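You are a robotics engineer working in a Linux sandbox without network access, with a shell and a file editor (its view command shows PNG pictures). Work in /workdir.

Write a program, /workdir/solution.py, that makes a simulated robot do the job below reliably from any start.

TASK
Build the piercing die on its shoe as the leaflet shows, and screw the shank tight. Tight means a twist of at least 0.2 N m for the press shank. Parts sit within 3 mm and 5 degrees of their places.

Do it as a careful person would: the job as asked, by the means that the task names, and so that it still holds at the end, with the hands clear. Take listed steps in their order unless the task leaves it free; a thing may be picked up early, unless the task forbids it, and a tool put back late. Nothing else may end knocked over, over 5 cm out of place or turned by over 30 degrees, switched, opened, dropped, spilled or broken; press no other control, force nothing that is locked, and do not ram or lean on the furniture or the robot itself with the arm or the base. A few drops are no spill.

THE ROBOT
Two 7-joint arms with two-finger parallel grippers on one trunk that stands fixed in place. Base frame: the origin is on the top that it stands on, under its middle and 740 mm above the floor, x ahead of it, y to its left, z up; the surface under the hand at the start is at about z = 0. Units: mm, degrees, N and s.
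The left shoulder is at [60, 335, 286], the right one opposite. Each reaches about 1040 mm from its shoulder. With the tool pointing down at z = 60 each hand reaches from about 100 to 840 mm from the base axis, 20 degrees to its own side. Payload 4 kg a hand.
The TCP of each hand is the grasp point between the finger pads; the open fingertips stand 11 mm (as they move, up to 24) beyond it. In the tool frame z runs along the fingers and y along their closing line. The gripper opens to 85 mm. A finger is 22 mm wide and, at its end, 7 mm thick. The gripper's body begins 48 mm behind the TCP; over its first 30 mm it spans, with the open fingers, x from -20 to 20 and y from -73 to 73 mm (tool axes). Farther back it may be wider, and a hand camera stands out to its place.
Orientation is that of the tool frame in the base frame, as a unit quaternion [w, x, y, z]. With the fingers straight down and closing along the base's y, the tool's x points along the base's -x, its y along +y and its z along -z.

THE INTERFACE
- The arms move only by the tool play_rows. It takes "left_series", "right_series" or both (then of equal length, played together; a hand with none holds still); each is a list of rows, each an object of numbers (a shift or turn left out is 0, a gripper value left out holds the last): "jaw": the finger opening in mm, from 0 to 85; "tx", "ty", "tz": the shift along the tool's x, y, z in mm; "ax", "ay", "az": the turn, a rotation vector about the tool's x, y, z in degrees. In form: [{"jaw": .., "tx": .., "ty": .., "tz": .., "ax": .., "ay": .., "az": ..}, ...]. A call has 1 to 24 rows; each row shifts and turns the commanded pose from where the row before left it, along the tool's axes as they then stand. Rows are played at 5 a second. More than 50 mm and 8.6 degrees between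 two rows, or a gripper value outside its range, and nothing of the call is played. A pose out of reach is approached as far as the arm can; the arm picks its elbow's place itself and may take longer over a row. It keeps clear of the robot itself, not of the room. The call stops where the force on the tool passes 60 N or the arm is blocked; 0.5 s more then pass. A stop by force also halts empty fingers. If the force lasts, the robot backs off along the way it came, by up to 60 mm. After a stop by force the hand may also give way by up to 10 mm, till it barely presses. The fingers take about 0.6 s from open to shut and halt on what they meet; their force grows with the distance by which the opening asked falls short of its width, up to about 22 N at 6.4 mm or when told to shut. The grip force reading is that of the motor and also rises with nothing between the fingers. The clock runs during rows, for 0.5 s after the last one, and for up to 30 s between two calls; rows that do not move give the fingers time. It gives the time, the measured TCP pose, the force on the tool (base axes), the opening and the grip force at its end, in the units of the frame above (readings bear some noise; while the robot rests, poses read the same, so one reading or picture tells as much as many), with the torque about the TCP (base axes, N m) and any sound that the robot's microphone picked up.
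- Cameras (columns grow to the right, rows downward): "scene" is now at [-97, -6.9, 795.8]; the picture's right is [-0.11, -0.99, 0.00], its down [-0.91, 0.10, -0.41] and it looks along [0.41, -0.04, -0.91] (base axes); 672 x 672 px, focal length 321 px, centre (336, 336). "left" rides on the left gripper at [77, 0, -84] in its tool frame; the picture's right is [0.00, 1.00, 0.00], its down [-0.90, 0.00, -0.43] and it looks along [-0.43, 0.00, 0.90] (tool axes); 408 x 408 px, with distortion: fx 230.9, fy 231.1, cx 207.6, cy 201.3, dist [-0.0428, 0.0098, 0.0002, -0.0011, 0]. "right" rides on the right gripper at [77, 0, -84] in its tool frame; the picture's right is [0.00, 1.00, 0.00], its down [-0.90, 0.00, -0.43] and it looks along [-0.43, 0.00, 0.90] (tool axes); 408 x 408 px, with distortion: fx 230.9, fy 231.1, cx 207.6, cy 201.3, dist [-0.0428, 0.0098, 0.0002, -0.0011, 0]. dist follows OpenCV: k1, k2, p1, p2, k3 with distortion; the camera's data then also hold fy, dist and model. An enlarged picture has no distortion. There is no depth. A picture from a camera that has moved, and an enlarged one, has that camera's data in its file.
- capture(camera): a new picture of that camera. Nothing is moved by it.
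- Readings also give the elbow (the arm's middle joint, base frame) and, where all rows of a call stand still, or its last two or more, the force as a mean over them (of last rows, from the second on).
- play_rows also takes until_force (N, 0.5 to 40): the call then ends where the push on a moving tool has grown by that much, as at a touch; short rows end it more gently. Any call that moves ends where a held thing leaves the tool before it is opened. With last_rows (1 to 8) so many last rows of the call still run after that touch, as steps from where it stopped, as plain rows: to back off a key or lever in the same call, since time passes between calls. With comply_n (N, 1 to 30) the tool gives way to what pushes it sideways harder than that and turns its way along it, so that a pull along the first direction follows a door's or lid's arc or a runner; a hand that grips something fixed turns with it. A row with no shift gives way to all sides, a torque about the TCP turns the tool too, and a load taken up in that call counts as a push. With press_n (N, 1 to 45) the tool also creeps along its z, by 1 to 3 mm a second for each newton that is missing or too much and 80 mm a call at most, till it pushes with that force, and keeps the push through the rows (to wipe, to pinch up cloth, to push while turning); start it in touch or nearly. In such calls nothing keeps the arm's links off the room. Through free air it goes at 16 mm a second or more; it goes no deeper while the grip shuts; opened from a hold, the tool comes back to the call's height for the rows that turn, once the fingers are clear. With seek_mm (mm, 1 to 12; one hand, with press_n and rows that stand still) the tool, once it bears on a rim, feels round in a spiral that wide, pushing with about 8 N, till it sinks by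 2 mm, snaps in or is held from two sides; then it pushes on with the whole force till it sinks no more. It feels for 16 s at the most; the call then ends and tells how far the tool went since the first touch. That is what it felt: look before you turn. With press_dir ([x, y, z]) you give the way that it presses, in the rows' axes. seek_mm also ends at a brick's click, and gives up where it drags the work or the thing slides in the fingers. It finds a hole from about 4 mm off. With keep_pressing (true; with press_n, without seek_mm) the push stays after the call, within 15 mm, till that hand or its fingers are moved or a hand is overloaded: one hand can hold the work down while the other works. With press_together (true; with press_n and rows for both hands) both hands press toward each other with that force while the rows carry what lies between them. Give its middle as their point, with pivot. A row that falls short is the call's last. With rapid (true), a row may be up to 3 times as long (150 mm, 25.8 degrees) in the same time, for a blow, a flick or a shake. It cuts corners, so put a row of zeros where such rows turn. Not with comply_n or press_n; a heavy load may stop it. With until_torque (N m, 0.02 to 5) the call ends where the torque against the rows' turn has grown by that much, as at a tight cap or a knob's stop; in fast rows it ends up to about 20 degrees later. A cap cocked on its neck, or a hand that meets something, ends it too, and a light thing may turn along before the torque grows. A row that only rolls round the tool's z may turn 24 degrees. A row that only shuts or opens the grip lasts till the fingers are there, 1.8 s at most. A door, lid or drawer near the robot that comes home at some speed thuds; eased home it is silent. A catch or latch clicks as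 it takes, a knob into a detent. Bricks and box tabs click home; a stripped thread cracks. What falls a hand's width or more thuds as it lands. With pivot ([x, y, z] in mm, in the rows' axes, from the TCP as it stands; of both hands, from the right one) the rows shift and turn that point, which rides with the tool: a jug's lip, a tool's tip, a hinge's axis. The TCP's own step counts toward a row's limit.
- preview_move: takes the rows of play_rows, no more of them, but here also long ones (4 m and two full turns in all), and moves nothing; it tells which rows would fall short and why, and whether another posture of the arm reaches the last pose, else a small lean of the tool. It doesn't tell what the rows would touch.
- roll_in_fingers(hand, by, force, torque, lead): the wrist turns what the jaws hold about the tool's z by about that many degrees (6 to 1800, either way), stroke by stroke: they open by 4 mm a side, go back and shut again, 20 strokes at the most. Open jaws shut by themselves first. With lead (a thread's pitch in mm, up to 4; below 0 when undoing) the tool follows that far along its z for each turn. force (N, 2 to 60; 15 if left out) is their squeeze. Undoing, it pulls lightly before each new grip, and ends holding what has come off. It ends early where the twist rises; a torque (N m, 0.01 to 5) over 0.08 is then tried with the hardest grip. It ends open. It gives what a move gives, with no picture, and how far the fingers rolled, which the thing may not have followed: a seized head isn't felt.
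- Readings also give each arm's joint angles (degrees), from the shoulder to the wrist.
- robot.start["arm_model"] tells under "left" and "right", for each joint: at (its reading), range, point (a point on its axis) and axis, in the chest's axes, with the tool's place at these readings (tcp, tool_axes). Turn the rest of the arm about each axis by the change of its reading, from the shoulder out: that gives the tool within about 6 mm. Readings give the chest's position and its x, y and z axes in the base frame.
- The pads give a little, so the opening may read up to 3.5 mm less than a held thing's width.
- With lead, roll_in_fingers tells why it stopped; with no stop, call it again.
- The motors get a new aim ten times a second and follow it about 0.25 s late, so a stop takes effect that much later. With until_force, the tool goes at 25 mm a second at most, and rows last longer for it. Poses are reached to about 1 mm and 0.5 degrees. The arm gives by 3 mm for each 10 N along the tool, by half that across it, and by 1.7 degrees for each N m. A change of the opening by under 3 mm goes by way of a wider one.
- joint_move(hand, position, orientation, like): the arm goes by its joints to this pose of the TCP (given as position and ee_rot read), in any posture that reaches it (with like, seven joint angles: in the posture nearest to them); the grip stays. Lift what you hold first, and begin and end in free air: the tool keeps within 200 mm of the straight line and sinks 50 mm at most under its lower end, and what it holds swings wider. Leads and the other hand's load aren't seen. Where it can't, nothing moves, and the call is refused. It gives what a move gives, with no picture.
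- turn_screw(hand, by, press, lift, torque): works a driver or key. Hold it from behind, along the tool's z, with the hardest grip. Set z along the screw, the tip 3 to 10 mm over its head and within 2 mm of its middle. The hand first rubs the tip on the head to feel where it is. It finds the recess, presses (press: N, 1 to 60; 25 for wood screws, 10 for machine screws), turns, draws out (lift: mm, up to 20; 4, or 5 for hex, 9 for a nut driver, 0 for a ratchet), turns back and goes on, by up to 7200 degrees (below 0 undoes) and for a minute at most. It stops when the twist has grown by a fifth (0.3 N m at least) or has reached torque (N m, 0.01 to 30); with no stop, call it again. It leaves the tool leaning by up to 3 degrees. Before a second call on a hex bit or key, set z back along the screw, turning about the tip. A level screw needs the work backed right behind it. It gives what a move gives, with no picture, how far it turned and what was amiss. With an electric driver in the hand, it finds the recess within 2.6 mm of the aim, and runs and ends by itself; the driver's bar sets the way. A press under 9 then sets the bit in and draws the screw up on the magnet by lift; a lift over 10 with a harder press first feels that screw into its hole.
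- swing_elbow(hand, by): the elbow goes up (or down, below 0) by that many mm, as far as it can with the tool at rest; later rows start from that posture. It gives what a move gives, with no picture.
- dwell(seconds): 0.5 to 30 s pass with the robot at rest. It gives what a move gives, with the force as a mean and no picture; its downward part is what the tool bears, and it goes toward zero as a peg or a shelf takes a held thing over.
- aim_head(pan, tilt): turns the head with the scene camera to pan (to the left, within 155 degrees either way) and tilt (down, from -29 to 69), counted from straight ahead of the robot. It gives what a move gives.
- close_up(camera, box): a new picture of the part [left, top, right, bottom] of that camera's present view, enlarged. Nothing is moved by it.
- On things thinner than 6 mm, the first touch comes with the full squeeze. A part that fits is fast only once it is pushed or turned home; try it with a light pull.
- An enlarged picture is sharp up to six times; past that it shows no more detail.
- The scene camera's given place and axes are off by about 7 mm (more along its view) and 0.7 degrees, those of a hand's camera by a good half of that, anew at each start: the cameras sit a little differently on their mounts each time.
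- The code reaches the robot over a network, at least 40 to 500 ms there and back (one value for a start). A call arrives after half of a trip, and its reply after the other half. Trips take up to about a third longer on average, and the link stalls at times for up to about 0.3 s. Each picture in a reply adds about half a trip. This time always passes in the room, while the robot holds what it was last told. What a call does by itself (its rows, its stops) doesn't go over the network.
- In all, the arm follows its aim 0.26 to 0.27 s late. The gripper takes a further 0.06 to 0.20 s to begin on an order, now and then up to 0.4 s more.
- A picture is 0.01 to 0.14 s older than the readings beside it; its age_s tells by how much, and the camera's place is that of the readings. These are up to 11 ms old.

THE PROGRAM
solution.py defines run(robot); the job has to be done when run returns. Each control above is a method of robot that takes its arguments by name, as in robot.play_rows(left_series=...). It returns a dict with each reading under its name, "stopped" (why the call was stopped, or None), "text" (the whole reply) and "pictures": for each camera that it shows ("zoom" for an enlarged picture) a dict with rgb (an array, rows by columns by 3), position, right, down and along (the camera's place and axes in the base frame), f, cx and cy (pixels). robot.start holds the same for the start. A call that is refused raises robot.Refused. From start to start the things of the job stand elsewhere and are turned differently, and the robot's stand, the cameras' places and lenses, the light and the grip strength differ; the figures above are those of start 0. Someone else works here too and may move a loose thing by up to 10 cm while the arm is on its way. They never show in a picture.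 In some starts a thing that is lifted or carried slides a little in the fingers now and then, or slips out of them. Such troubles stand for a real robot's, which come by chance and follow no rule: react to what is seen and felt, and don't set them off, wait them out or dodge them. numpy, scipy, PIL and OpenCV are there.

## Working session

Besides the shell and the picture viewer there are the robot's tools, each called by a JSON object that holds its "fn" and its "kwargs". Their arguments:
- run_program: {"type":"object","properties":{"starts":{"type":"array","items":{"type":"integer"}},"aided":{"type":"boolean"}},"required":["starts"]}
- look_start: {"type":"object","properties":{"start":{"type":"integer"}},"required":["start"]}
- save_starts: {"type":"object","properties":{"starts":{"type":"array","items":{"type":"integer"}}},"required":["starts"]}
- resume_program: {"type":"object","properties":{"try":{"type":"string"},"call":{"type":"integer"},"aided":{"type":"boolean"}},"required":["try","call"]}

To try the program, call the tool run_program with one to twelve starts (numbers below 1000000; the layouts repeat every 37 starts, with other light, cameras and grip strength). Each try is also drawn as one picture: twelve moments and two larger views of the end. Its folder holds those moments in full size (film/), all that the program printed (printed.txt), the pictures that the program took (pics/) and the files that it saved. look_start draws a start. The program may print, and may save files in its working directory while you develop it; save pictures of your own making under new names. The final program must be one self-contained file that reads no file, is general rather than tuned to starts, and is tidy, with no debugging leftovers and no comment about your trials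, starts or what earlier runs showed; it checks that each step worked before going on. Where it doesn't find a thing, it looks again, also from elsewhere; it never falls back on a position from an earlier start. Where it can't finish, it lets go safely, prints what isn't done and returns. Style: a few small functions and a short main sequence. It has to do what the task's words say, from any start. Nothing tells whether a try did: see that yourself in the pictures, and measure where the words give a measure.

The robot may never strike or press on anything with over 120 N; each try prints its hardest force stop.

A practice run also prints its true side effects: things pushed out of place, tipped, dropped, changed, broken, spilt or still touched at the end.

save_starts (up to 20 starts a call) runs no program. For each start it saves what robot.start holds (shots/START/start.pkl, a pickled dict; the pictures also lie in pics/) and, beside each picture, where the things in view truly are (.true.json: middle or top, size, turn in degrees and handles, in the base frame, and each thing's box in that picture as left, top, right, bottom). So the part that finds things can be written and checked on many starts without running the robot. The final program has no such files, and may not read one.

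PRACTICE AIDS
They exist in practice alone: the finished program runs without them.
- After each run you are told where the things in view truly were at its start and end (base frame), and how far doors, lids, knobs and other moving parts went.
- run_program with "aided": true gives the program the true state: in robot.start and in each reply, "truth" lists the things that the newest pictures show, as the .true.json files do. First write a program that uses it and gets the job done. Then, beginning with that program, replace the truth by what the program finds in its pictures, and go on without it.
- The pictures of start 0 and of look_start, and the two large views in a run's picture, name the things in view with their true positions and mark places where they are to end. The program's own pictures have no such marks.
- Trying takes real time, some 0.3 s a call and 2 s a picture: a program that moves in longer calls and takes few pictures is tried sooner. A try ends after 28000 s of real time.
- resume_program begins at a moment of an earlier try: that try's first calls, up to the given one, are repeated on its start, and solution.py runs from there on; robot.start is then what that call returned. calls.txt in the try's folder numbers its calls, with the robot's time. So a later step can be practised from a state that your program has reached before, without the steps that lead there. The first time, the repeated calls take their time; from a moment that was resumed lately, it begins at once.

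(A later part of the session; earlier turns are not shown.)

```bash
cd /workdir && cat dev/p1_model.py dev/p2_plan.py dev/p4_camera.py
```

```text
"""Build the piercing die on its shoe and screw the press shank tight.

The head camera maps the bench, and the hand cameras are calibrated on the shoe. Each part is
then measured from close by, gripped, measured again in the fingers and eased into its seat.
Poses are 4 x 4 matrices in the base frame; lengths are in mm and angles in degrees.
"""
import re
from contextlib import suppress
from dataclasses import dataclass, replace
from functools import cache, cached_property
from itertools import product

import cv2
import numpy as np
from scipy import ndimage
from scipy.optimize import least_squares
from scipy.spatial.transform import Rotation


class Trouble(Exception):
    """A step did not work."""


# ---------------------------------------------------------------- poses

def shift(x=0.0, y=0.0, z=0.0):
    pose = np.eye(4)
    pose[:3, 3] = x, y, z
    return pose


def turn(x=0.0, y=0.0, z=0.0):
    pose = np.eye(4)
    pose[:3, :3] = Rotation.from_rotvec([x, y, z], degrees=True).as_matrix()
    return pose


def nudge(six):
    return shift(*six[:3]) @ turn(*six[3:6])


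def apply(pose, points):
    """Points carried by a pose, or by each pose of a stack."""
    return points @ np.swapaxes(pose[..., :3, :3], -1, -2) + pose[..., None, :3, 3]


def rotvec(pose):
    return Rotation.from_matrix(pose[:3, :3]).as_rotvec(degrees=True)


def apart(a, b):
    return np.linalg.norm(a[:3, 3] - b[:3, 3])


inv = np.linalg.inv
DOWN = turn(y=180)


# ---------------------------------------------------------------- the things of the job

@dataclass(eq=False)
class Kind:
    """A shape that stands on its origin, z up. Its sections are (bottom, top, radius) if it is
    round, else (bottom, top, length, width); rings are the circles (x, z, radius) that show."""
    name: str
    colour: str
    sections: tuple
    rings: tuple = ()
    grip: float = 0.0       # height of the middle of the grip
    pinch: float = 0.0      # how far the fingertips reach below that
    width: float = 0.0      # opening of the jaws on it
    weight: float = 0.5     # in N
    count: int = 1          # how many of them there are
    lean: float = 50.0      # most that the tool may lean when it seats the part
    sunk: float = 0.0       # how much of its height is out of the fingers' reach once it is seated
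    lying: tuple = ()       # if it has fallen over: the height of its origin, its slope and its grip

    @property
    def round(self):
        return len(self.sections[0]) == 3

    @property
    def height(self):
        return self.sections[-1][1]

    @property
    def on_its_side(self):
        return shift(z=self.lying[0]) @ turn(y=90 - self.lying[1])


def bores(z, *pairs):
    return tuple({(side * x, z, r) for x, r in pairs for side in (1, -1)})


SHOE = Kind("shoe", "grey", ((0, 25, 216.4, 110.2),), bores(25, (78, 8.6), (20, 7.4)))
LEAFLET = Kind("leaflet", "light", ((0, 1, 420, 297),))
RACK = Kind("pillar holder", "light", ((0, 33, 180, 70),))
CUP = Kind("shank holder", "light", ((0, 33, 60, 60),), bores(33, (0, 5.5)))
BLOCK = Kind("die block", "dark", ((0, 16, 104, 48),), bores(16, (20, 10.65), (42, 4.85)), 9.5, 6.5, 48, 5.2)
STRIPPER = Kind("stripper bridge", "red", ((0, 14, 104, 48),), bores(14, (20, 6.25), (42, 4.85)), 9, 6, 48, 1.7)
PUNCH_PLATE = Kind("punch plate", "light", ((0, 16, 196, 54),),
                   bores(16, (78, 8.85), (20, 5.7), (0, 5.7)), 9.5, 6.5, 54, 4)
TOP_PLATE = Kind("top plate", "green", ((0, 16, 196, 54),), bores(16, (78, 8.85), (0, 6.15)), 9.5, 6.5, 54, 4)
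BUTTON = Kind("die button", "brass", ((0, 16, 10),), ((0, 16, 9), (0, 16, 5.33), (0, 1, 9.8)),
              11, 5, 20, count=2, lean=10, sunk=16, lying=(10, 0, 11))
PILLAR = Kind("guide pillar", "grey", ((0, 20, 8), (20, 25, 13.5), (25, 118, 8), (118, 122, 5.35)),
              ((0, 122, 5.35), (0, 118, 8), (0, 25, 13.3), (0, 25, 8)), 105, 12, 16, 2.1, 2, lying=(15, -3.4, 80))
SPRING = Kind("die spring", "blue", ((0, 50, 13),), ((0, 50, 13), (0, 50, 8.75), (0, 0, 13)),
              37, 11, 27, count=2, sunk=29, lying=(13, 0, 34))
PUNCH = Kind("round punch", "dark", ((0, 47, 4.9), (47, 57, 7.4)), ((0, 56.2, 7.4), (0, 47, 7.4), (0, 0.5, 4.8)),
             52, 11, 15, count=2, sunk=47, lying=(4.9, 3, 53))
SHANK = Kind("press shank", "grey", ((0, 26, 4.3), (26, 38, 14.3), (38, 68, 12.4)),
             ((0, 68, 11.4), (0, 51.5, 12.4), (0, 1, 4)), 56, 11, 25, 1.7, lying=(14.9, -2, 57))
BLUNT = (RACK, CUP)         # of their rounded edges, only the outermost show
LOOSE = (RACK, CUP, TOP_PLATE, STRIPPER, PUNCH_PLATE, BLOCK, SPRING, BUTTON, PILLAR, SHANK, PUNCH)

PILLAR_IN_RACK = 13         # height of a pillar's foot in its holder
LEAFLET_LEAN = 63.2         # slope of the leaflet's face
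WALL = 335                  # the bench ends at a wall this far behind the shoe's middle


@dataclass(eq=False)
class Thing:
    kind: Kind
    pose: np.ndarray
    seated: bool = False


def upright(pose):
    return pose[2, 2] > 0.7


def solid(pose, bottom, top, *size):
    """An upright box or cylinder: its frame, its half sizes and its radius."""
    half = (0, 0, size[0]) if len(size) == 1 else (size[0] / 2, size[1] / 2, 0)
    return pose @ shift(z=(bottom + top) / 2), np.array([*half[:2], (top - bottom) / 2]), half[2]


def solids_of(thing):
    pose = thing.pose
    solids = [solid(pose, *section) for section in thing.kind.sections]
    if thing.kind is SHOE:
        solids += [solid(pose @ shift(x), 25, 54, 4) for x in (42, -42)]
        solids.append(solid(pose, 0, 24, 280, 30))
    if thing.kind is LEAFLET:
        solids += [solid(pose, -12, 0, 420, 297), solid(pose @ shift(y=-45), -90, 0, 420, 200)]
    return solids


def distance(points, solids, horizon=125.0):
    """Signed distance from each point to the nearest of the solids, up to the horizon."""
    rows = np.ascontiguousarray(points.reshape(-1, 3).T, np.float32)
    low, high = rows.min(1, initial=1e4), rows.max(1, initial=-1e4)
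    nearest = np.full(rows.shape[1], horizon, np.float32)
    for frame, half, radius in solids:
        extent = np.abs(frame[:3, :3]) @ half + radius + horizon
        if (frame[:3, 3] + extent > low).all() and (frame[:3, 3] - extent < high).all():
            axes = frame[:3, :3].T.astype(np.float32)
            x, y, z = np.abs(axes @ rows - np.float32(axes @ frame[:3, 3:])) - np.float32(half[:, None])
            nearest = np.minimum(nearest, beyond(beyond(x, y) - np.float32(radius), z))
    return nearest.reshape(points.shape[:-1])


def beyond(a, b):
    """Signed distance from a corner, for points that are a and b outside its two faces."""
    return np.sqrt(np.maximum(a, 0) ** 2 + np.maximum(b, 0) ** 2) + np.minimum(np.maximum(a, b), 0)


def clearance(poses, balls, solids):
    """Least gap to the solids of balls (x, y, z, radius) that ride on each of the poses."""
    return (distance(apply(poses, balls[:, :3]), solids) - balls[:, 3]).min(-1)


def balls_of(kind, pose):
    """Balls that stand for a part at a pose."""
    balls = []
    for bottom, top, *size in kind.sections:
        if kind.round:
            balls += [(0, 0, z, size[0]) for z in np.linspace(bottom + 4, top - 4, int((top - bottom) / 15) + 2)]
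        else:
            balls += [(x, y, top / 2, 9) for x in np.linspace(-1, 1, 11) * (size[0] / 2 - 7)
                      for y in np.linspace(-1, 1, 3) * (size[1] / 2 - 7)]
    balls = np.array(balls, float)
    return np.c_[apply(pose, balls[:, :3]), balls[:, 3]]


# ---------------------------------------------------------------- the robot's own shape and joints

UPPER_ARM, FOREARM, WRIST, LINK = 420.8, 314.3, 309.5, 50
LIMITS = np.array([165, 115, 165, 139, 165, 110, 160])
SWIVELS = (0, 20, -20, 45, -45)
MOMENT = 33.5               # N m that the shoulder lifts with ease
TRUNK = [solid(shift(), 0, 45, 52), solid(shift(5), 0, 115, 140, 54), solid(shift(-10), 0, 900, 24),
         solid(shift(-70), 730, 900, 160, 130)]
BENCH = [solid(shift(), -200, 0, 5000, 5000)]
LOW_AIR = [solid(shift(), -200, 108, 5000, 5000)]      # where there may be things that were not seen


def fingertip(jaw):
    """How far the fingertips stand beyond the TCP."""
    return float(np.interp(jaw, [0, 25, 40, 54, 70, 85], [24, 23.9, 22.7, 20.4, 16.3, 10.8]))


def gripper_balls(jaw):
    tip, gap = fingertip(jaw), jaw / 2
    half = [(x, y, tip - back, 0) for x in (-11, 0, 11) for back in (0, 12, 24)
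            for y in (gap, gap + 8 + back / 6)]
    half += [(x, gap + 12, tip - 42, 11) for x in (-5, 5)]
    half += [(0, gap / 2 + 30, tip / 2 - 50, 17), (0, gap / 4 + 43, -65, 18), (0, 22, -68, 21), (55, 28, -160, 28)]
    middle = [(77, 0, -98, 24), (50, 0, -125, 24)] + [(0, 0, z, 52) for z in range(-100, -311, -42)]
    return np.array(half + [(x, -y, z, r) for x, y, z, r in half] + middle, float)


def finger_solids(tool, jaw):
    """What hides the hand camera's view."""
    tip, gap = fingertip(jaw), jaw / 2
    solids = [solid(tool, -140, -50, 50, 150)]
    for side in (1, -1):
        solids.append(solid(tool @ shift(y=side * (gap + 5)), tip - 40, tip + 1, 24, 12))
        solids.append(solid(tool @ shift(y=side * (gap + 24)), -60, tip - 33, 40, 50))
    return solids


def spin(order, angles):
    return Rotation.from_euler(order, angles, degrees=True).as_matrix()


def forward(shoulder, joints):
    """Tool poses, and points along the arm, for rows of joint angles."""
    upper = spin("ZY", joints[:, :2])
    fore = upper @ spin("ZY", joints[:, 2:4])
    tools = np.tile(np.eye(4), (len(joints), 1, 1))
    tools[:, :3, :3] = fore @ spin("ZYZ", joints[:, 4:]) * [-1, -1, 1]
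    elbow = shoulder + UPPER_ARM * upper[:, :, 2]
    wrist = elbow + FOREARM * fore[:, :, 2]
    tools[:, :3, 3] = wrist + WRIST * tools[:, :3, 2]
    links = [shoulder + t * (elbow - shoulder) for t in np.linspace(0.3, 1, 6)]
    links += [elbow + t * (wrist - elbow) for t in np.linspace(0.2, 1, 5)]
    return tools, np.stack(links, 1)


def inverse(shoulder, tools, swivel):
    """Joint angles for tool poses with the third joint at swivel, and whether they are usable."""
    reach = tools[:, :3, 3] - WRIST * tools[:, :3, 2] - shoulder
    span, level = np.linalg.norm(reach, axis=1), np.hypot(reach[:, 0], reach[:, 1])
    bend = np.arccos(((span ** 2 - UPPER_ARM ** 2 - FOREARM ** 2) / (2 * UPPER_ARM * FOREARM)).clip(-1, 1))
    out = FOREARM * np.sin(bend)
    aside = np.arcsin((out * np.sin(np.radians(swivel)) / level).clip(-1, 1))
    pitch = (np.arctan2(level * np.cos(aside), reach[:, 2])
             - np.arctan2(out * np.cos(np.radians(swivel)), UPPER_ARM + FOREARM * np.cos(bend)))
    arm = np.degrees(np.c_[np.arctan2(reach[:, 1], reach[:, 0]) - aside, pitch, 0 * bend + np.radians(swivel), bend])
    rest = np.swapaxes(spin("ZY", arm[:, :2]) @ spin("ZY", arm[:, 2:]), 1, 2) @ tools[:, :3, :3] * [-1, -1, 1]
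    flip = np.where(rest[:, 0, 2] < 0, -1, 1)
    joints = np.c_[arm, np.degrees(np.c_[np.arctan2(flip * rest[:, 1, 2], flip * rest[:, 0, 2]),
                                         flip * np.arccos(rest[:, 2, 2].clip(-1, 1)),
                                         np.arctan2(flip * rest[:, 2, 1], -flip * rest[:, 2, 0])])]
    return joints, (np.abs(joints) < LIMITS).all(1) & (joints[:, 3] > 20) & (np.abs(aside) < 1.1)


# ---------------------------------------------------------------- planning

CARRY = 160                 # height of a part's foot while it is carried
LEVER = 80                  # N mm that a part gripped off its middle may put on the pads
PARKED = np.array([0, -30, 0, 85, 0, 100, 0], float)


class Scene:
    """What is known to stand on the bench."""

    def __init__(self):
        self.things, self.bench = [], None
        self.gone = []          # things that turned out not to be where they were thought to be

    def forget(self, thing):
        self.things.remove(thing)
        self.gone.append(thing)

    def all(self, kind):
        return [thing for thing in self.things if thing.kind is kind]

    def loose(self, kind):
        return [thing for thing in self.all(kind) if not thing.seated]

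    def lacks(self, kind):
        return len(self.all(kind)) < kind.count

    def fills(self, seat):
        return any(thing.seated and thing.pose is seat for thing in self.things)

    @property
    def shoe(self):
        return self.all(SHOE)[0].pose

    def solids(self, but=None):
        return [each for thing in self.things if thing is not but for each in solids_of(thing)]

    def room(self):
        """The leaflet and the wall behind it."""
        leaflet = self.all(LEAFLET)[0]
        side = np.sign((inv(self.shoe) @ leaflet.pose)[1, 3])
        return solids_of(leaflet) + [solid(self.shoe @ shift(y=side * (WALL + 500)), 0, 2000, 5000, 1000)]


def points_on(box, step, margin=0):
    """A grid of points over the top of a box, at z = 0."""
    frame, (x, y, _), _ = box
    grid = np.mgrid[margin - x:x - margin:step, margin - y:y - margin:step, 0:1].reshape(3, -1).T
    return apply(frame, grid) * [1, 1, 0]


def heading(pose):
    """Where a thing points on the bench: its length, or its top if it lies on its side."""
    axis = pose[:3, 0] if upright(pose) else pose[:3, 2]
    return np.degrees(np.arctan2(axis[1], axis[0]))


def spins(kind, pose):
    """The turns about its own axis that make no difference to a part."""
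    return range(0, 360, 15 if kind.round and upright(pose) else 180)


def grasps(thing, lean):
    """Tool poses that hold a part, leaning by so much about the jaws' closing line."""
    kind, tip, tools = thing.kind, fingertip(thing.kind.width), []
    middle = (thing.pose @ shift(z=kind.grip if upright(thing.pose) else kind.lying[2]))[:3, 3]
    floor = thing.pose[2, 3] - (0 if upright(thing.pose) else kind.lying[0])
    for angle in spins(kind, thing.pose):
        tool = turn(z=heading(thing.pose) + angle) @ DOWN @ turn(y=lean)
        tool[:3, 3] = middle - [0, 0, kind.pinch] - tool[:3, :3] @ [-np.clip(lean / 5, -8, 8), 0, tip]
        tool[2, 3] += max(0, floor + 2.2 - lowest_finger(tool, kind.width))
        tools.append(tool)
    return np.array(tools)


def lowest_finger(tool, jaw):
    return apply(tool, np.array([[x, 0, fingertip(jaw)] for x in (-11, 11)]))[:, 2].min()


def is_seat(goal):
    return goal[2, 3] > 0 and upright(goal)


def releases(kind, goal, grip):
    """Tool poses at which a part, held with this grip, is let go at its goal."""
    tools = np.array([goal @ turn(z=angle) @ inv(grip) for angle in (spins(kind, goal) if upright(goal) else [0])])
    short = (goal[2, 3] + kind.sunk) * is_seat(goal) + 1.8 - lowest_finger(tools[0], kind.width)
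    return shift(z=max(0, short)) @ tools


@dataclass
class Option:
    """A tool pose, with the pose and the posture in which the arm hovers over it."""
    cost: float = np.inf
    tool: np.ndarray = None
    hover: np.ndarray = None
    joints: np.ndarray = None
    jaw: float = 0.0


class Reach:
    """What one arm can get to without touching anything."""

    def __init__(self, side, scene):
< truncated lines 364-428 >
... 360, 15) for lean in (0, 15, -15, 30, 45)])
        cost, joints = self.costs(tools, 0)
        cost += 40 * (1 + tools[:, 2, 2]) + (0 if roll is None else np.abs(joints[:, 6] - roll) / 10)
        cost[clearance(tools, gripper_balls(85), self.room() + self.base + self.scene.solids() + LOW_AIR) < 35] = np.inf
        best = np.argmin(cost)
        return Option(cost[best], tools[best], tools[best], joints[best])


@dataclass
class Plan:
    """An arm takes a part at a pick, and carries it to a goal or drags it there along a way."""
    cost: float = np.inf
    arm: Reach = None
    part: Thing = None
    pick: Option = None
    goal: np.ndarray = None
    way: np.ndarray = None


def ways_to_grip(kind):
    """Cost, lean, offset from the middle, height of the lift and spare opening; plainest first.
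    A lean below zero turns the camera toward the bench."""
    offsets = [0] if kind.round else min(22, LEVER / kind.weight) * np.array([0, 1, -1])
    return sorted((abs(lean) / 7 + max(0, -20 - lean) / 8 + abs(offset) / 6 + extra, lean, offset, height, spare)
                  for lean in range(-50, 51, 10) for offset in offsets
                  for extra, height, spare in ((0, CARRY, 18), (6, 90, 11)))


def plan(arms, part, goal, limit=np.inf):
    """The arm and the pick that take a part to a goal at the least cost."""
    best = Plan(limit)
    for base, *way in ways_to_grip(part.kind):
        for rank, arm in enumerate(arms):
            cost = base + 1.5 * rank
            if cost >= best.cost:
                continue
            pick = arm.pick(part, goal, *way)
            cost += pick.cost
            if cost < best.cost:
                cost += arm.place(part, inv(pick.tool) @ part.pose, goal).cost
            if cost < best.cost:
                best = Plan(cost, arm, part, pick, goal)
    return best if best.arm else Plan()


def plan_from(pose, arms, part, seat, limit):
    """The plan that there would be if the part stood at that pose."""
    here, part.pose = part.pose, pose
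    best = plan(arms, part, seat, limit)
    part.pose = here
    return best


def free_spots(scene, part):
    """Poses on the bench with room round them; one that has fallen over may stay on its side."""
    kind = part.kind
    rests = [turn(z=angle) for angle in ((0,) if kind.round else (0, 60, 120))]
    if not upright(part.pose):
        rests = rests * (kind.height < 2 * kind.width) + [turn(z=angle) @ kind.on_its_side for angle in range(0, 360, 90)]
    spots = np.array([shift(*point) @ rest for point in points_on(scene.bench, 70, 100) for rest in rests])
    room = clearance(spots, balls_of(kind, np.eye(4)), scene.solids(but=part) + scene.room() + TRUNK)
    worth = room.clip(max=70) - np.array([apart(spot, shift(450)) / 8 - 40 * upright(spot) for spot in spots])
    return [spots[i] for i in np.argsort(-worth)[:60] if room[i] > 25]


def plan_halfway(arms, part, seat, limit):
    """How a part can be set down at a spot from where it can be taken to its seat."""
    if plan(arms, part, part.pose, limit).arm:
        for spot in free_spots(arms[0].scene, part):
            best = plan(arms, part, spot, limit) if plan_from(spot, arms, part, seat, 8 if upright(spot) else 20).arm else Plan()
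            if best.arm:
                return best
    return Plan()


def trail(part, hitch, way, drawbar):
    """The poses through which a flat part goes when it is drawn along at a point of its length:
    it swings in like a trailer whose wheels are that far behind."""
    tail, poses = hitch - np.sign(hitch) * drawbar, [part.pose]
    for _ in range(16):
        front, back = apply(poses[-1], np.array([[hitch, 0, 0], [tail, 0, 0]]))
        x, y, _ = (front + way / 16 - back) * np.sign(hitch)
        poses.append(shift(*front + way / 16) @ turn(z=np.degrees(np.arctan2(y, x))) @ shift(-hitch))
    return np.array(poses)


def drags(arms, part):
    """The drags that bring a flat part toward the open bench in front of the shoe, and touch nothing."""
    scene = arms[0].scene
    others, balls = scene.solids(but=part) + scene.room() + TRUNK, balls_of(part.kind, np.eye(4))
    front = shift(*(2 * scene.shoe - scene.all(LEAFLET)[0].pose)[:2, 3])
    for side, length, angle in product((1, -1), (50, 100, 150), range(0, 360, 30)):
        hitch, way = side * (part.kind.sections[0][2] / 2 - 20), length * turn(z=angle)[:3, 0]
        trails = np.array([trail(part, hitch, way, drawbar) for drawbar in (110, 170, 280)])
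        gaps, end = clearance(trails, balls, others).min(0), trails[1, -1]
        gain = apart(part.pose, front) - apart(end, front)
        if gaps.min() > min(12, gaps[0] - 1) and gain > -55:
            touch = plan_touch(arms, part, (part.pose @ shift(hitch, 0, part.kind.height))[:3, 3], way)
            if touch.arm:
                yield replace(touch, goal=end, cost=touch.cost + (150 - gain) / 8 + max(0, 30 - gaps[-1]) / 3)


def plan_drag(arms, part, seat, limit):
    """How closed fingertips can draw a flat part to where it can be gripped or, with no limit, just nearer."""
    for best in () if part.kind.round else sorted(drags(arms, part), key=lambda drag: drag.cost)[:16]:
        if limit == np.inf or plan_from(best.goal, arms, part, seat, limit - 5).arm:
            return best
    return Plan()


def plan_touch(arms, part, spot, way):
    """How closed fingertips can be set on a spot of a part and moved along a way from there."""
    best = Plan()
    for lean, arm in product((0, 20, 35, 45, 52, 58), arms):
        x, y, _ = spot - arm.shoulder
        tools = np.array([turn(z=np.degrees(np.arctan2(y, x)) + angle + 90 + side * 90) @ DOWN @ turn(y=side * lean)
                          @ shift(side * 11 * np.sign(lean), 0, -24) for side in (1, -1) for angle in (0, 25, -25)])
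        tools = shift(*spot + [0, 0, 3]) @ tools
        tools = tools[np.isfinite(arm.costs(shift(*way) @ tools, 80)[0])]
        sweep = np.array([shift(*share * way - [0, 0, 10]) @ tools for share in np.linspace(0, 1, 6)])
        gaps = clearance(sweep, gripper_balls(0), arm.scene.solids(but=part) + arm.room()).min(0)
        option = arm.option(tools[gaps > 18], (0,), 90)
        if option.cost + lean / 10 < best.cost:
            best = Plan(option.cost + lean / 10, arm, part, option, way=way)
    return best


def decide(arms, parts, seat):
    """The plan that takes one of these parts to the seat, or else nearer to it."""
    means = ((plan, 22), (plan_halfway, 22), (plan_drag, 22), (plan, 30), (plan_halfway, 30),
             (plan_drag, np.inf), (plan, np.inf), (plan_halfway, np.inf))
    for (planner, limit), part in product(means, parts):
        best = planner(arms, part, seat, limit)
        if best.arm:
            return best
    for part in parts:
        arms[0].scene.forget(part)      # so that it is looked for anew
    raise Trouble(f"no hand can get at the {parts[0].kind.name}")


# ---------------------------------------------------------------- pictures

def pose_of(picture):
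    pose = shift(*picture["position"])
    pose[:3, :3] = Rotation.from_matrix(np.array([picture[k] for k in ("right", "down", "along")]).T).as_matrix()
    return pose


class View:
    """A picture with the lens and the pose of its camera; fix takes the given pose to the true one."""

    def __init__(self, picture, fix, blinds=()):
        self.rgb, self.blinds = np.asarray(picture["rgb"], np.uint8), list(blinds)
        self.given = pose_of(picture)
        self.pose = self.given @ fix
        self.focal = np.array([picture["f"], picture.get("fy", picture["f"])])
        self.centre = np.array([picture["cx"], picture["cy"]]) - 0.5
        self.bend = np.array(picture.get("dist", np.zeros(5)))
        self.blurred = {}

    def project(self, points, pose=None):
        pose = self.pose if pose is None else pose
        ahead = (points - pose[:3, 3]) @ pose[:3, :3]
        flat = ahead[..., :2] / np.maximum(ahead[..., 2:], 1)
        if self.bend.any():
            (k1, k2, p1, p2, k3), (x, y) = self.bend, np.moveaxis(flat.clip(-1.5, 1.5), -1, 0)
            r2 = x * x + y * y
            gain = 1 + r2 * (k1 + r2 * (k2 + r2 * k3))
            flat = np.stack((x * gain + 2 * p1 * x * y + p2 * (r2 + 2 * x * x),
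                             y * gain + 2 * p2 * x * y + p1 * (r2 + 2 * y * y)), -1)
        return flat * self.focal + self.centre

    def shows(self, pixels):
        return ((pixels > 3) & (pixels < np.array(self.rgb.shape[1::-1]) - 4)).all(-1)

    def scale(self, point):
        """Pixels to the millimetre at a point."""
        return self.focal[0] / max(50, (point - self.pose[:3, 3]) @ self.pose[:3, 2])

    @cached_property
    def colours(self):
        """For each colour, how well the picture fits it, from 0 to 1, at half its size."""
        red, green, blue = np.log(cv2.pyrDown(self.rgb) + np.float32(6)).transpose(2, 0, 1)
        warm, yellow = red - green, green - blue
        bench = (np.abs(warm - 0.3) < 0.17) & (np.abs(yellow - 0.42) < 0.22)
        if bench.mean() > 0.05:     # take out the colour cast, which the bench gives away
            warm, yellow = warm - np.median(warm[bench]) + 0.26, yellow - np.median(yellow[bench]) + 0.37
        wood = ramp(warm + yellow, 0.3, 0.5) * ramp(warm, 0.65, 0.5) * ramp(yellow - warm, 0.6, 0.4) * ramp(warm, 0.1, 0.2)
        light = green - (np.median(green[wood > 0.5]) if wood.mean() > 0.05 else np.median(green))
        plain = ramp(np.abs(warm + yellow - 0.05), 0.55, 0.35) * ramp(np.abs(warm), 0.35, 0.2)
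        brass = np.maximum(ramp(yellow - warm, 0.3, 0.6) * ramp(warm, 0, 0.1), ramp(red, 5.5, 5.55))    # or its glare
        return {"wood": wood, "red": ramp(warm, 0.6, 0.85), "green": ramp(warm, -0.2, -0.4) * ramp(yellow, 0, 0.15),
                "blue": ramp(yellow, -0.25, -0.45), "brass": brass, "dark": plain * ramp(light, 0.1, -0.2),
                "grey": plain * ramp(light, -0.9, -0.6), "light": plain * ramp(light, -0.3, 0)}

    def shade(self, colour, points, blur=0):
        """How much of a colour shows at each of the points, or within so many pixels of it."""
        image = cv2.GaussianBlur(self.colours[colour], (0, 0), blur / 2) if blur else self.colours[colour]
        return sample(image, self.project(points) / 2)

    @cached_property
    def edges(self):
        """Thin lines along the picture's edges, as vectors at twice the angle of their normals."""
        dx, dy = (cv2.Sobel(cv2.GaussianBlur(self.rgb, (0, 0), 1), cv2.CV_16S, *order) for order in ((1, 0), (0, 1)))
        doubled = np.zeros(dx.shape[:2], np.complex64)
        for channel in range(3):
            doubled += (dx[..., channel] + np.complex64(1j) * dy[..., channel]) ** 2
        strength = np.abs(doubled) ** 0.5 + 1e-3
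        grain = 6 + 2 * float(np.percentile(strength[::3, ::3], 35))
        doubled *= cv2.Canny(dx, dy, 0.5 * grain, 0.8 * grain, L2gradient=True) > 0
        doubled *= ramp(strength, 0.5 * grain, 2.5 * grain) / strength ** 2
        return doubled[..., None].view(np.float32)

    def agreement(self, pixels, normals, slack):
        """How well each row of pixels lies on edges with these normals, give or take slack pixels."""
        slack = 1.2 * 1.5 ** round(max(0, np.log(slack / 1.2) / np.log(1.5)))
        if slack not in self.blurred:
            self.blurred[slack] = cv2.GaussianBlur(self.edges, (0, 0), slack)
        seen, (x, y) = sample(self.blurred[slack], pixels) * slack * 2.5, np.moveaxis(normals, -1, 0)
        return (seen[..., 0] * (x * x - y * y) + seen[..., 1] * 2 * x * y).clip(-0.5, 1).mean(-1)

    def offsets(self, pixels, normals, reach):
        """How far along its normal the strongest edge lies from each pixel, and how far to trust that."""
        steps = np.arange(-reach - 2, reach + 2.1, 0.5)
        profiles = sample(self.rgb, pixels[:, None] + steps[:, None] * normals[:, None])
        slopes = np.linalg.norm(ndimage.gaussian_filter1d(profiles, 1.6, axis=1, order=1), axis=2)
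        peaks = (slopes >= np.roll(slopes, 1, 1)) & (slopes > np.roll(slopes, -1, 1)) & (np.abs(steps) <= reach)
        best = np.argmax(peaks * slopes * np.exp(-(steps / reach) ** 2), 1).clip(1, len(steps) - 2)
        rows = np.arange(len(best))
        before, top, after = (slopes[rows, best + i] for i in (-1, 0, 1))
        fine = (before - after) / np.minimum(before - 2 * top + after, -1e-6) / 4
        return steps[best] + fine.clip(-0.5, 0.5), peaks[rows, best] * ramp(top, 0.6, 2.5)


def ramp(values, none, full):
    return np.clip((values - none) / (full - none), 0, 1).astype(np.float32)


def sample(image, pixels):
    """The values of an image between its pixels."""
    rows = np.float32(pixels).reshape(1, -1, 2)
    values = [cv2.remap(image, rows[:, i:i + 30000], None, cv2.INTER_LINEAR) for i in range(0, rows.shape[1], 30000)]
    return np.float32(np.hstack(values) if values else []).reshape(pixels.shape[:-1] + image.shape[2:])


class Camera:
    def __init__(self, robot, name):
        self.robot, self.name, self.fix = robot, name, np.eye(4)
        self.lens = View(robot.start["pictures"][name], self.fix)

    def enlarged(self, left, top, size, blinds=()):
        box = [int(left), int(top), int(left) + int(size), int(top) + int(size)]
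        return View(self.robot.close_up(camera=self.name, box=box)["pictures"]["zoom"], self.fix, blinds)

    def mosaic(self):
        """The whole picture, and its middle again, pieced together from enlarged ones."""
        whole, strips = View(self.robot.capture(camera=self.name)["pictures"][self.name], self.fix), []
        size = len(whole.rgb) // 4
        lefts = [size // 2 + column * size for column in range(3)]
        for y in (size, 2 * size):
            tiles = [self.enlarged(x, y, size) for x in lefts]
            for x, tile in zip(lefts, tiles):
                tile.rgb = cv2.convertScaleAbs(tile.rgb, alpha=whole.rgb[y:y + size, x:x + size].mean() / tile.rgb.mean())
            tiles[0].rgb = np.hstack([tile.rgb for tile in tiles])
            strips.append(tiles[0])
        strips[0].rgb = np.vstack([strip.rgb for strip in strips])
        return whole, strips[0]

    def close_up(self, given, points, blinds=()):
        """An enlarged picture that takes in these points, when the camera's given pose is that."""
        full = len(self.lens.rgb)
        pixels = self.lens.project(points, given @ self.fix).clip(0, full)
        size = np.clip(np.ptp(pixels, axis=0).max() + 4, full / 6, full)
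        left, top = ((pixels.min(0) + pixels.max(0) - size) / 2).clip(0, full - size)
        return self.enlarged(left, top, size, blinds)


def corners(kind, pose, margin):
    """Corners of a box round a thing."""
    size = np.max([(2 * s[2],) * 2 if kind.round else s[2:] for s in kind.sections], 0) / 2 + margin
    return apply(pose, np.array([(x * size[0], y * size[1], z) for x in (1, -1) for y in (1, -1)
                                 for z in (-margin / 2, kind.height + margin / 2)]))
```

```bash
cd /workdir && sed -n 78,150p dev/p2_plan.py; cat dev/p3_hand.py
```

```text
def lowest_finger(tool, jaw):
    return apply(tool, np.array([[x, 0, fingertip(jaw)] for x in (-11, 11)]))[:, 2].min()


def is_seat(goal):
    return goal[2, 3] > 0 and upright(goal)


def releases(kind, goal, grip):
    """Tool poses at which a part, held with this grip, is let go at its goal."""
    tools = np.array([goal @ turn(z=angle) @ inv(grip) for angle in (spins(kind, goal) if upright(goal) else [0])])
    short = (goal[2, 3] + kind.sunk) * is_seat(goal) + 1.8 - lowest_finger(tools[0], kind.width)
    return shift(z=max(0, short)) @ tools


@dataclass
class Option:
    """A tool pose, with the pose and the posture in which the arm hovers over it."""
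    cost: float = np.inf
    tool: np.ndarray = None
    hover: np.ndarray = None
    joints: np.ndarray = None
    jaw: float = 0.0


class Reach:
    """What one arm can get to without touching anything."""

    def __init__(self, side, scene):
        self.side, self.scene = side, scene
        self.shoulder = np.array([60, side * 332, 286], float)
        self.joints = PARKED * 1
        self.base = [solid(shift(60, side * 332), 0, 335, 55)]
        self.other_arm = [solid(shift(60, -side * 332), 0, 650, 55), solid(shift(55, -side * 332), 480, 900, 560, 160)]

    def room(self):
        return self.scene.room() + TRUNK + self.other_arm

    def costs(self, tools, rise, load=0.0):
        """For each pose the cost of going straight up from it by rise, and the posture up there."""
        best, joints = np.full(len(tools), np.inf), np.zeros((len(tools), 7))
        for swivel in SWIVELS:
            low, fine = inverse(self.shoulder, tools, swivel)
            high, fine_too = inverse(self.shoulder, shift(z=rise) @ tools, swivel)
            use = np.flatnonzero(fine & fine_too & (np.abs(high - low).max(1) < 60))
            if not len(use):
                continue
            both = np.stack([low[use], high[use]])
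            links = forward(self.shoulder, both.reshape(-1, 7))[1]
            gap = distance(links, self.room() + BENCH).min(1).reshape(2, -1).min(0) - LINK
            cramped = (15 - (LIMITS - np.abs(both))).clip(0).sum(2) + (35 - both[..., 3]).clip(0)
            cramped += 2 * (15 - np.abs(both[..., 5])).clip(0)
            moment = np.linalg.norm((19 * links[:len(use), 5] + 21 * links[:len(use), -1] + (12 + load) * tools[use, :3, 3]
                                     - (52 + load) * self.shoulder)[:, :2], axis=1) / 1000
            cost = (abs(swivel) / 20 + cramped.max(0) / 12 + (60 - gap).clip(0) / 15 + 5 * (moment - MOMENT).clip(0)
                    + np.abs(high[use] - self.joints).max(1) / 200)
            better = (gap > 15) & (cost < best[use])
            best[use[better]], joints[use[better]] = cost[better], high[use[better]]
        return best, joints

    def option(self, tools, jaws, rise, part=None):
        """The best of these tool poses, for jaws that open and shut there, round the part if any."""
        cost, joints = self.costs(tools, rise, part.kind.weight if part else 0) if len(tools) else ([], [])
        use = np.flatnonzero(np.isfinite(cost))
        if not len(use):
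            return Option()
        balls = np.vstack([gripper_balls(jaw) for jaw in jaws])
        others = self.scene.solids(but=part) + self.room() + self.base
        own = clearance(tools[use], gripper_balls(max(jaws)), solids_of(part) if part else [])
        gap = np.min([clearance(shift(z=z) @ tools[use], balls, others) for z in (10, rise / 2, rise)], 0)
        free = (clearance(tools[use], balls, others + BENCH) > 1.2) & (gap > 3) & (own > 2)
        cost = np.where(free, cost[use] + (18 - gap).clip(0) / 3, np.inf)
        best = np.argmin(cost)


# ---------------------------------------------------------------- moving

class Hand(Reach):
    """One arm with its gripper and its camera."""

    def __init__(self, robot, name, scene):
        super().__init__(1 if name == "left" else -1, scene)
        self.robot, self.name = robot, name
        self.signs = np.array([-1, 1, 1, 1, 1, 1, 1] if name == "left" else [1, 1, -1, 1, -1, 1, -1])
        self.part = self.grip = None        # what it holds, and that part's pose in the tool frame
        self.shaky = False                  # whether the part may have turned in the fingers
        self.dice = np.random.default_rng(0)
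        self.read(robot.start)
        self.camera = Camera(robot, name)
        self.mount = inv(self.pose) @ self.camera.lens.given

    def read(self, reply):
        w, x, y, z = reply[f"{self.name}_ee_rot"]
        self.pose = shift(*reply[f"{self.name}_position"])
        self.pose[:3, :3] = Rotation.from_quat([x, y, z, w]).as_matrix()
        self.joints = self.signs * reply[f"{self.name}_joint angles"]
        self.opening = reply[f"{self.name}_opening"]
        self.force = np.array(reply[f"{self.name}_contact_force"])
        if self.part and self.opening < self.part.kind.width - 7:
            lost, self.part = self.part, None
            lost.pose = self.pose @ self.grip
            self.scene.forget(lost)
            self.jaws(lost.kind.width)
            raise Trouble(f"the {lost.kind.name} slipped out of the fingers")
        return reply

    def play(self, rows, **options):
        return self.read(self.robot.play_rows(**{f"{self.name}_series": rows}, **options))

    def look(self, kind, pose, margin):
        """An enlarged picture of the hand camera that takes in a thing, with a margin round it."""
        return self.camera.close_up(self.pose @ self.mount, corners(kind, pose, margin), finger_solids(self.pose, self.opening))

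    def jaws(self, opening):
        self.play([{"jaw": float(np.clip(opening, 0, 85))}])

    def glide(self, goal, step=40, gain=1.0, **options):
        """Go straight to a pose; tell whether the hand got there without a stop."""
        move = inv(self.pose) @ goal
        way, twist = gain * move[:3, 3], gain * rotvec(move)
        count = int(max(np.linalg.norm(way) / step, np.linalg.norm(twist) / 6)) + 1
        steps = [[*way @ turn(*twist * i / count)[:3, :3], *twist] for i in range(count)]
        rows = [{key: float(value / count) for key, value in zip(("tx", "ty", "tz", "ax", "ay", "az"), each)}
                for each in steps]
        return not any(self.play(rows[i:i + 24], **options)["stopped"] for i in range(0, count, 24))

    def go(self, goal, step=40, **options):
        for _ in range(2):
            if not self.glide(goal, step, **options):
                break
            if apart(self.pose, goal) > 3:
                self.play([{}] * 3)         # far out, the arm takes longer to follow
            if apart(self.pose, goal) < 8:
                return
        raise Trouble(f"the {self.name} hand was held up on its way")

    def lift(self, by, step=20, **options):
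        return self.glide(shift(z=by) @ self.pose, step, **options)

    def settle(self, goal):
        """Take out what is left of the way to a pose close by."""
        for _ in range(3):
            if apart(self.pose, goal) < 0.35 and np.linalg.norm(rotvec(inv(self.pose) @ goal)) < 0.3:
                return
            self.glide(goal, gain=0.7)

    def rise(self, height):
        """Go straight up till the fingertips and what they hold are at least that high."""
        balls = self.balls()
        lowest = (apply(self.pose, balls[:, :3])[:, 2] - balls[:, 3]).min()
        if lowest < height - 3:
            self.lift(height - lowest, 40)

    def balls(self):
        balls = gripper_balls(self.opening)
        return np.vstack([balls, balls_of(self.part.kind, self.grip)]) if self.part else balls

    def gaps(self, path, solids):
        """How far arm, gripper and load keep from the solids at each posture of a path."""
        tools, links = forward(self.shoulder, path)
        return np.minimum(clearance(tools, self.balls(), solids + self.base), distance(links, solids).min(1) - LINK)

    def route(self, goal, solids):
        """Postures that lead to the goal with room to spare; detours are drawn at random."""
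        line = np.linspace(self.joints, goal, 4)
        for spread in np.linspace(0, 7, 500) ** 2:
            stops = line.copy()
            stops[1:3] += spread * (self.dice.normal(size=7) + self.dice.normal(size=(2, 7)) / 2) / 2
            stops[1:3] = stops[1:3].clip(-LIMITS, LIMITS)
            path = np.vstack([np.linspace(a, b, 16)[:-1] for a, b in zip(stops, stops[1:])] + [goal])
            gaps = self.gaps(path, solids + LOW_AIR)
            walked = np.r_[0, np.abs(np.diff(path, axis=0))[:, :6].max(1).cumsum()]
            need = np.minimum(gaps[0] - 4 + walked / 2, gaps[-1] - 4 + (walked[-1] - walked) / 2).clip(max=30)
            if (gaps >= need).all():
                return [stop for a, b in zip(stops, stops[1:]) for stop in self.split(a, b)] if spread \
                    else self.split(self.joints, goal)
        raise Trouble(f"the {self.name} arm finds no free way")

    def split(self, start, end):
        """A move of the joints, cut into pieces over which the tool goes nearly straight."""
        spots = forward(self.shoulder, np.linspace(start, end, 9))[0][:, :3, 3]
        bulge = np.linalg.norm(spots - np.linspace(spots[0], spots[-1], 9), axis=1).max()
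        if bulge < 110 and spots[:, 2].min() > spots[[0, -1], 2].min() - 25:
            return [end]
        return self.split(start, (start + end) / 2) + self.split((start + end) / 2, end)

    def travel(self, joints, pose=None, solids=None):
        """Go by the joints to a posture, and there to the exact pose if one is given."""
        solids = solids or self.room() + self.scene.solids(but=self.part)
        for _ in range(8):
            stops = self.route(joints, solids)
            poses = list(forward(self.shoulder, np.array(stops))[0])
            if pose is not None:
                poses[-1] = pose
            try:
                if all(self.swing(stop, at) for stop, at in zip(stops, poses)):
                    return
            except self.robot.Refused:
                continue
        raise Trouble(f"the {self.name} arm did not get where it was sent")

    def swing(self, joints, pose):
        x, y, z, w = Rotation.from_matrix(pose[:3, :3]).as_quat()
        reply = self.read(self.robot.joint_move(
            hand=self.name, position=pose[:3, 3].tolist(), orientation=[float(w), float(x), float(y), float(z)],
            like=(self.signs * joints).tolist()))
        if reply["stopped"]:
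            raise Trouble(f"the {self.name} arm was stopped: {reply['stopped']}")
        return np.abs(self.joints - joints).max() < 30

    def park(self, solids=None):
        if np.abs(self.joints - PARKED).max() > 15:
            self.travel(PARKED, solids=solids)
```

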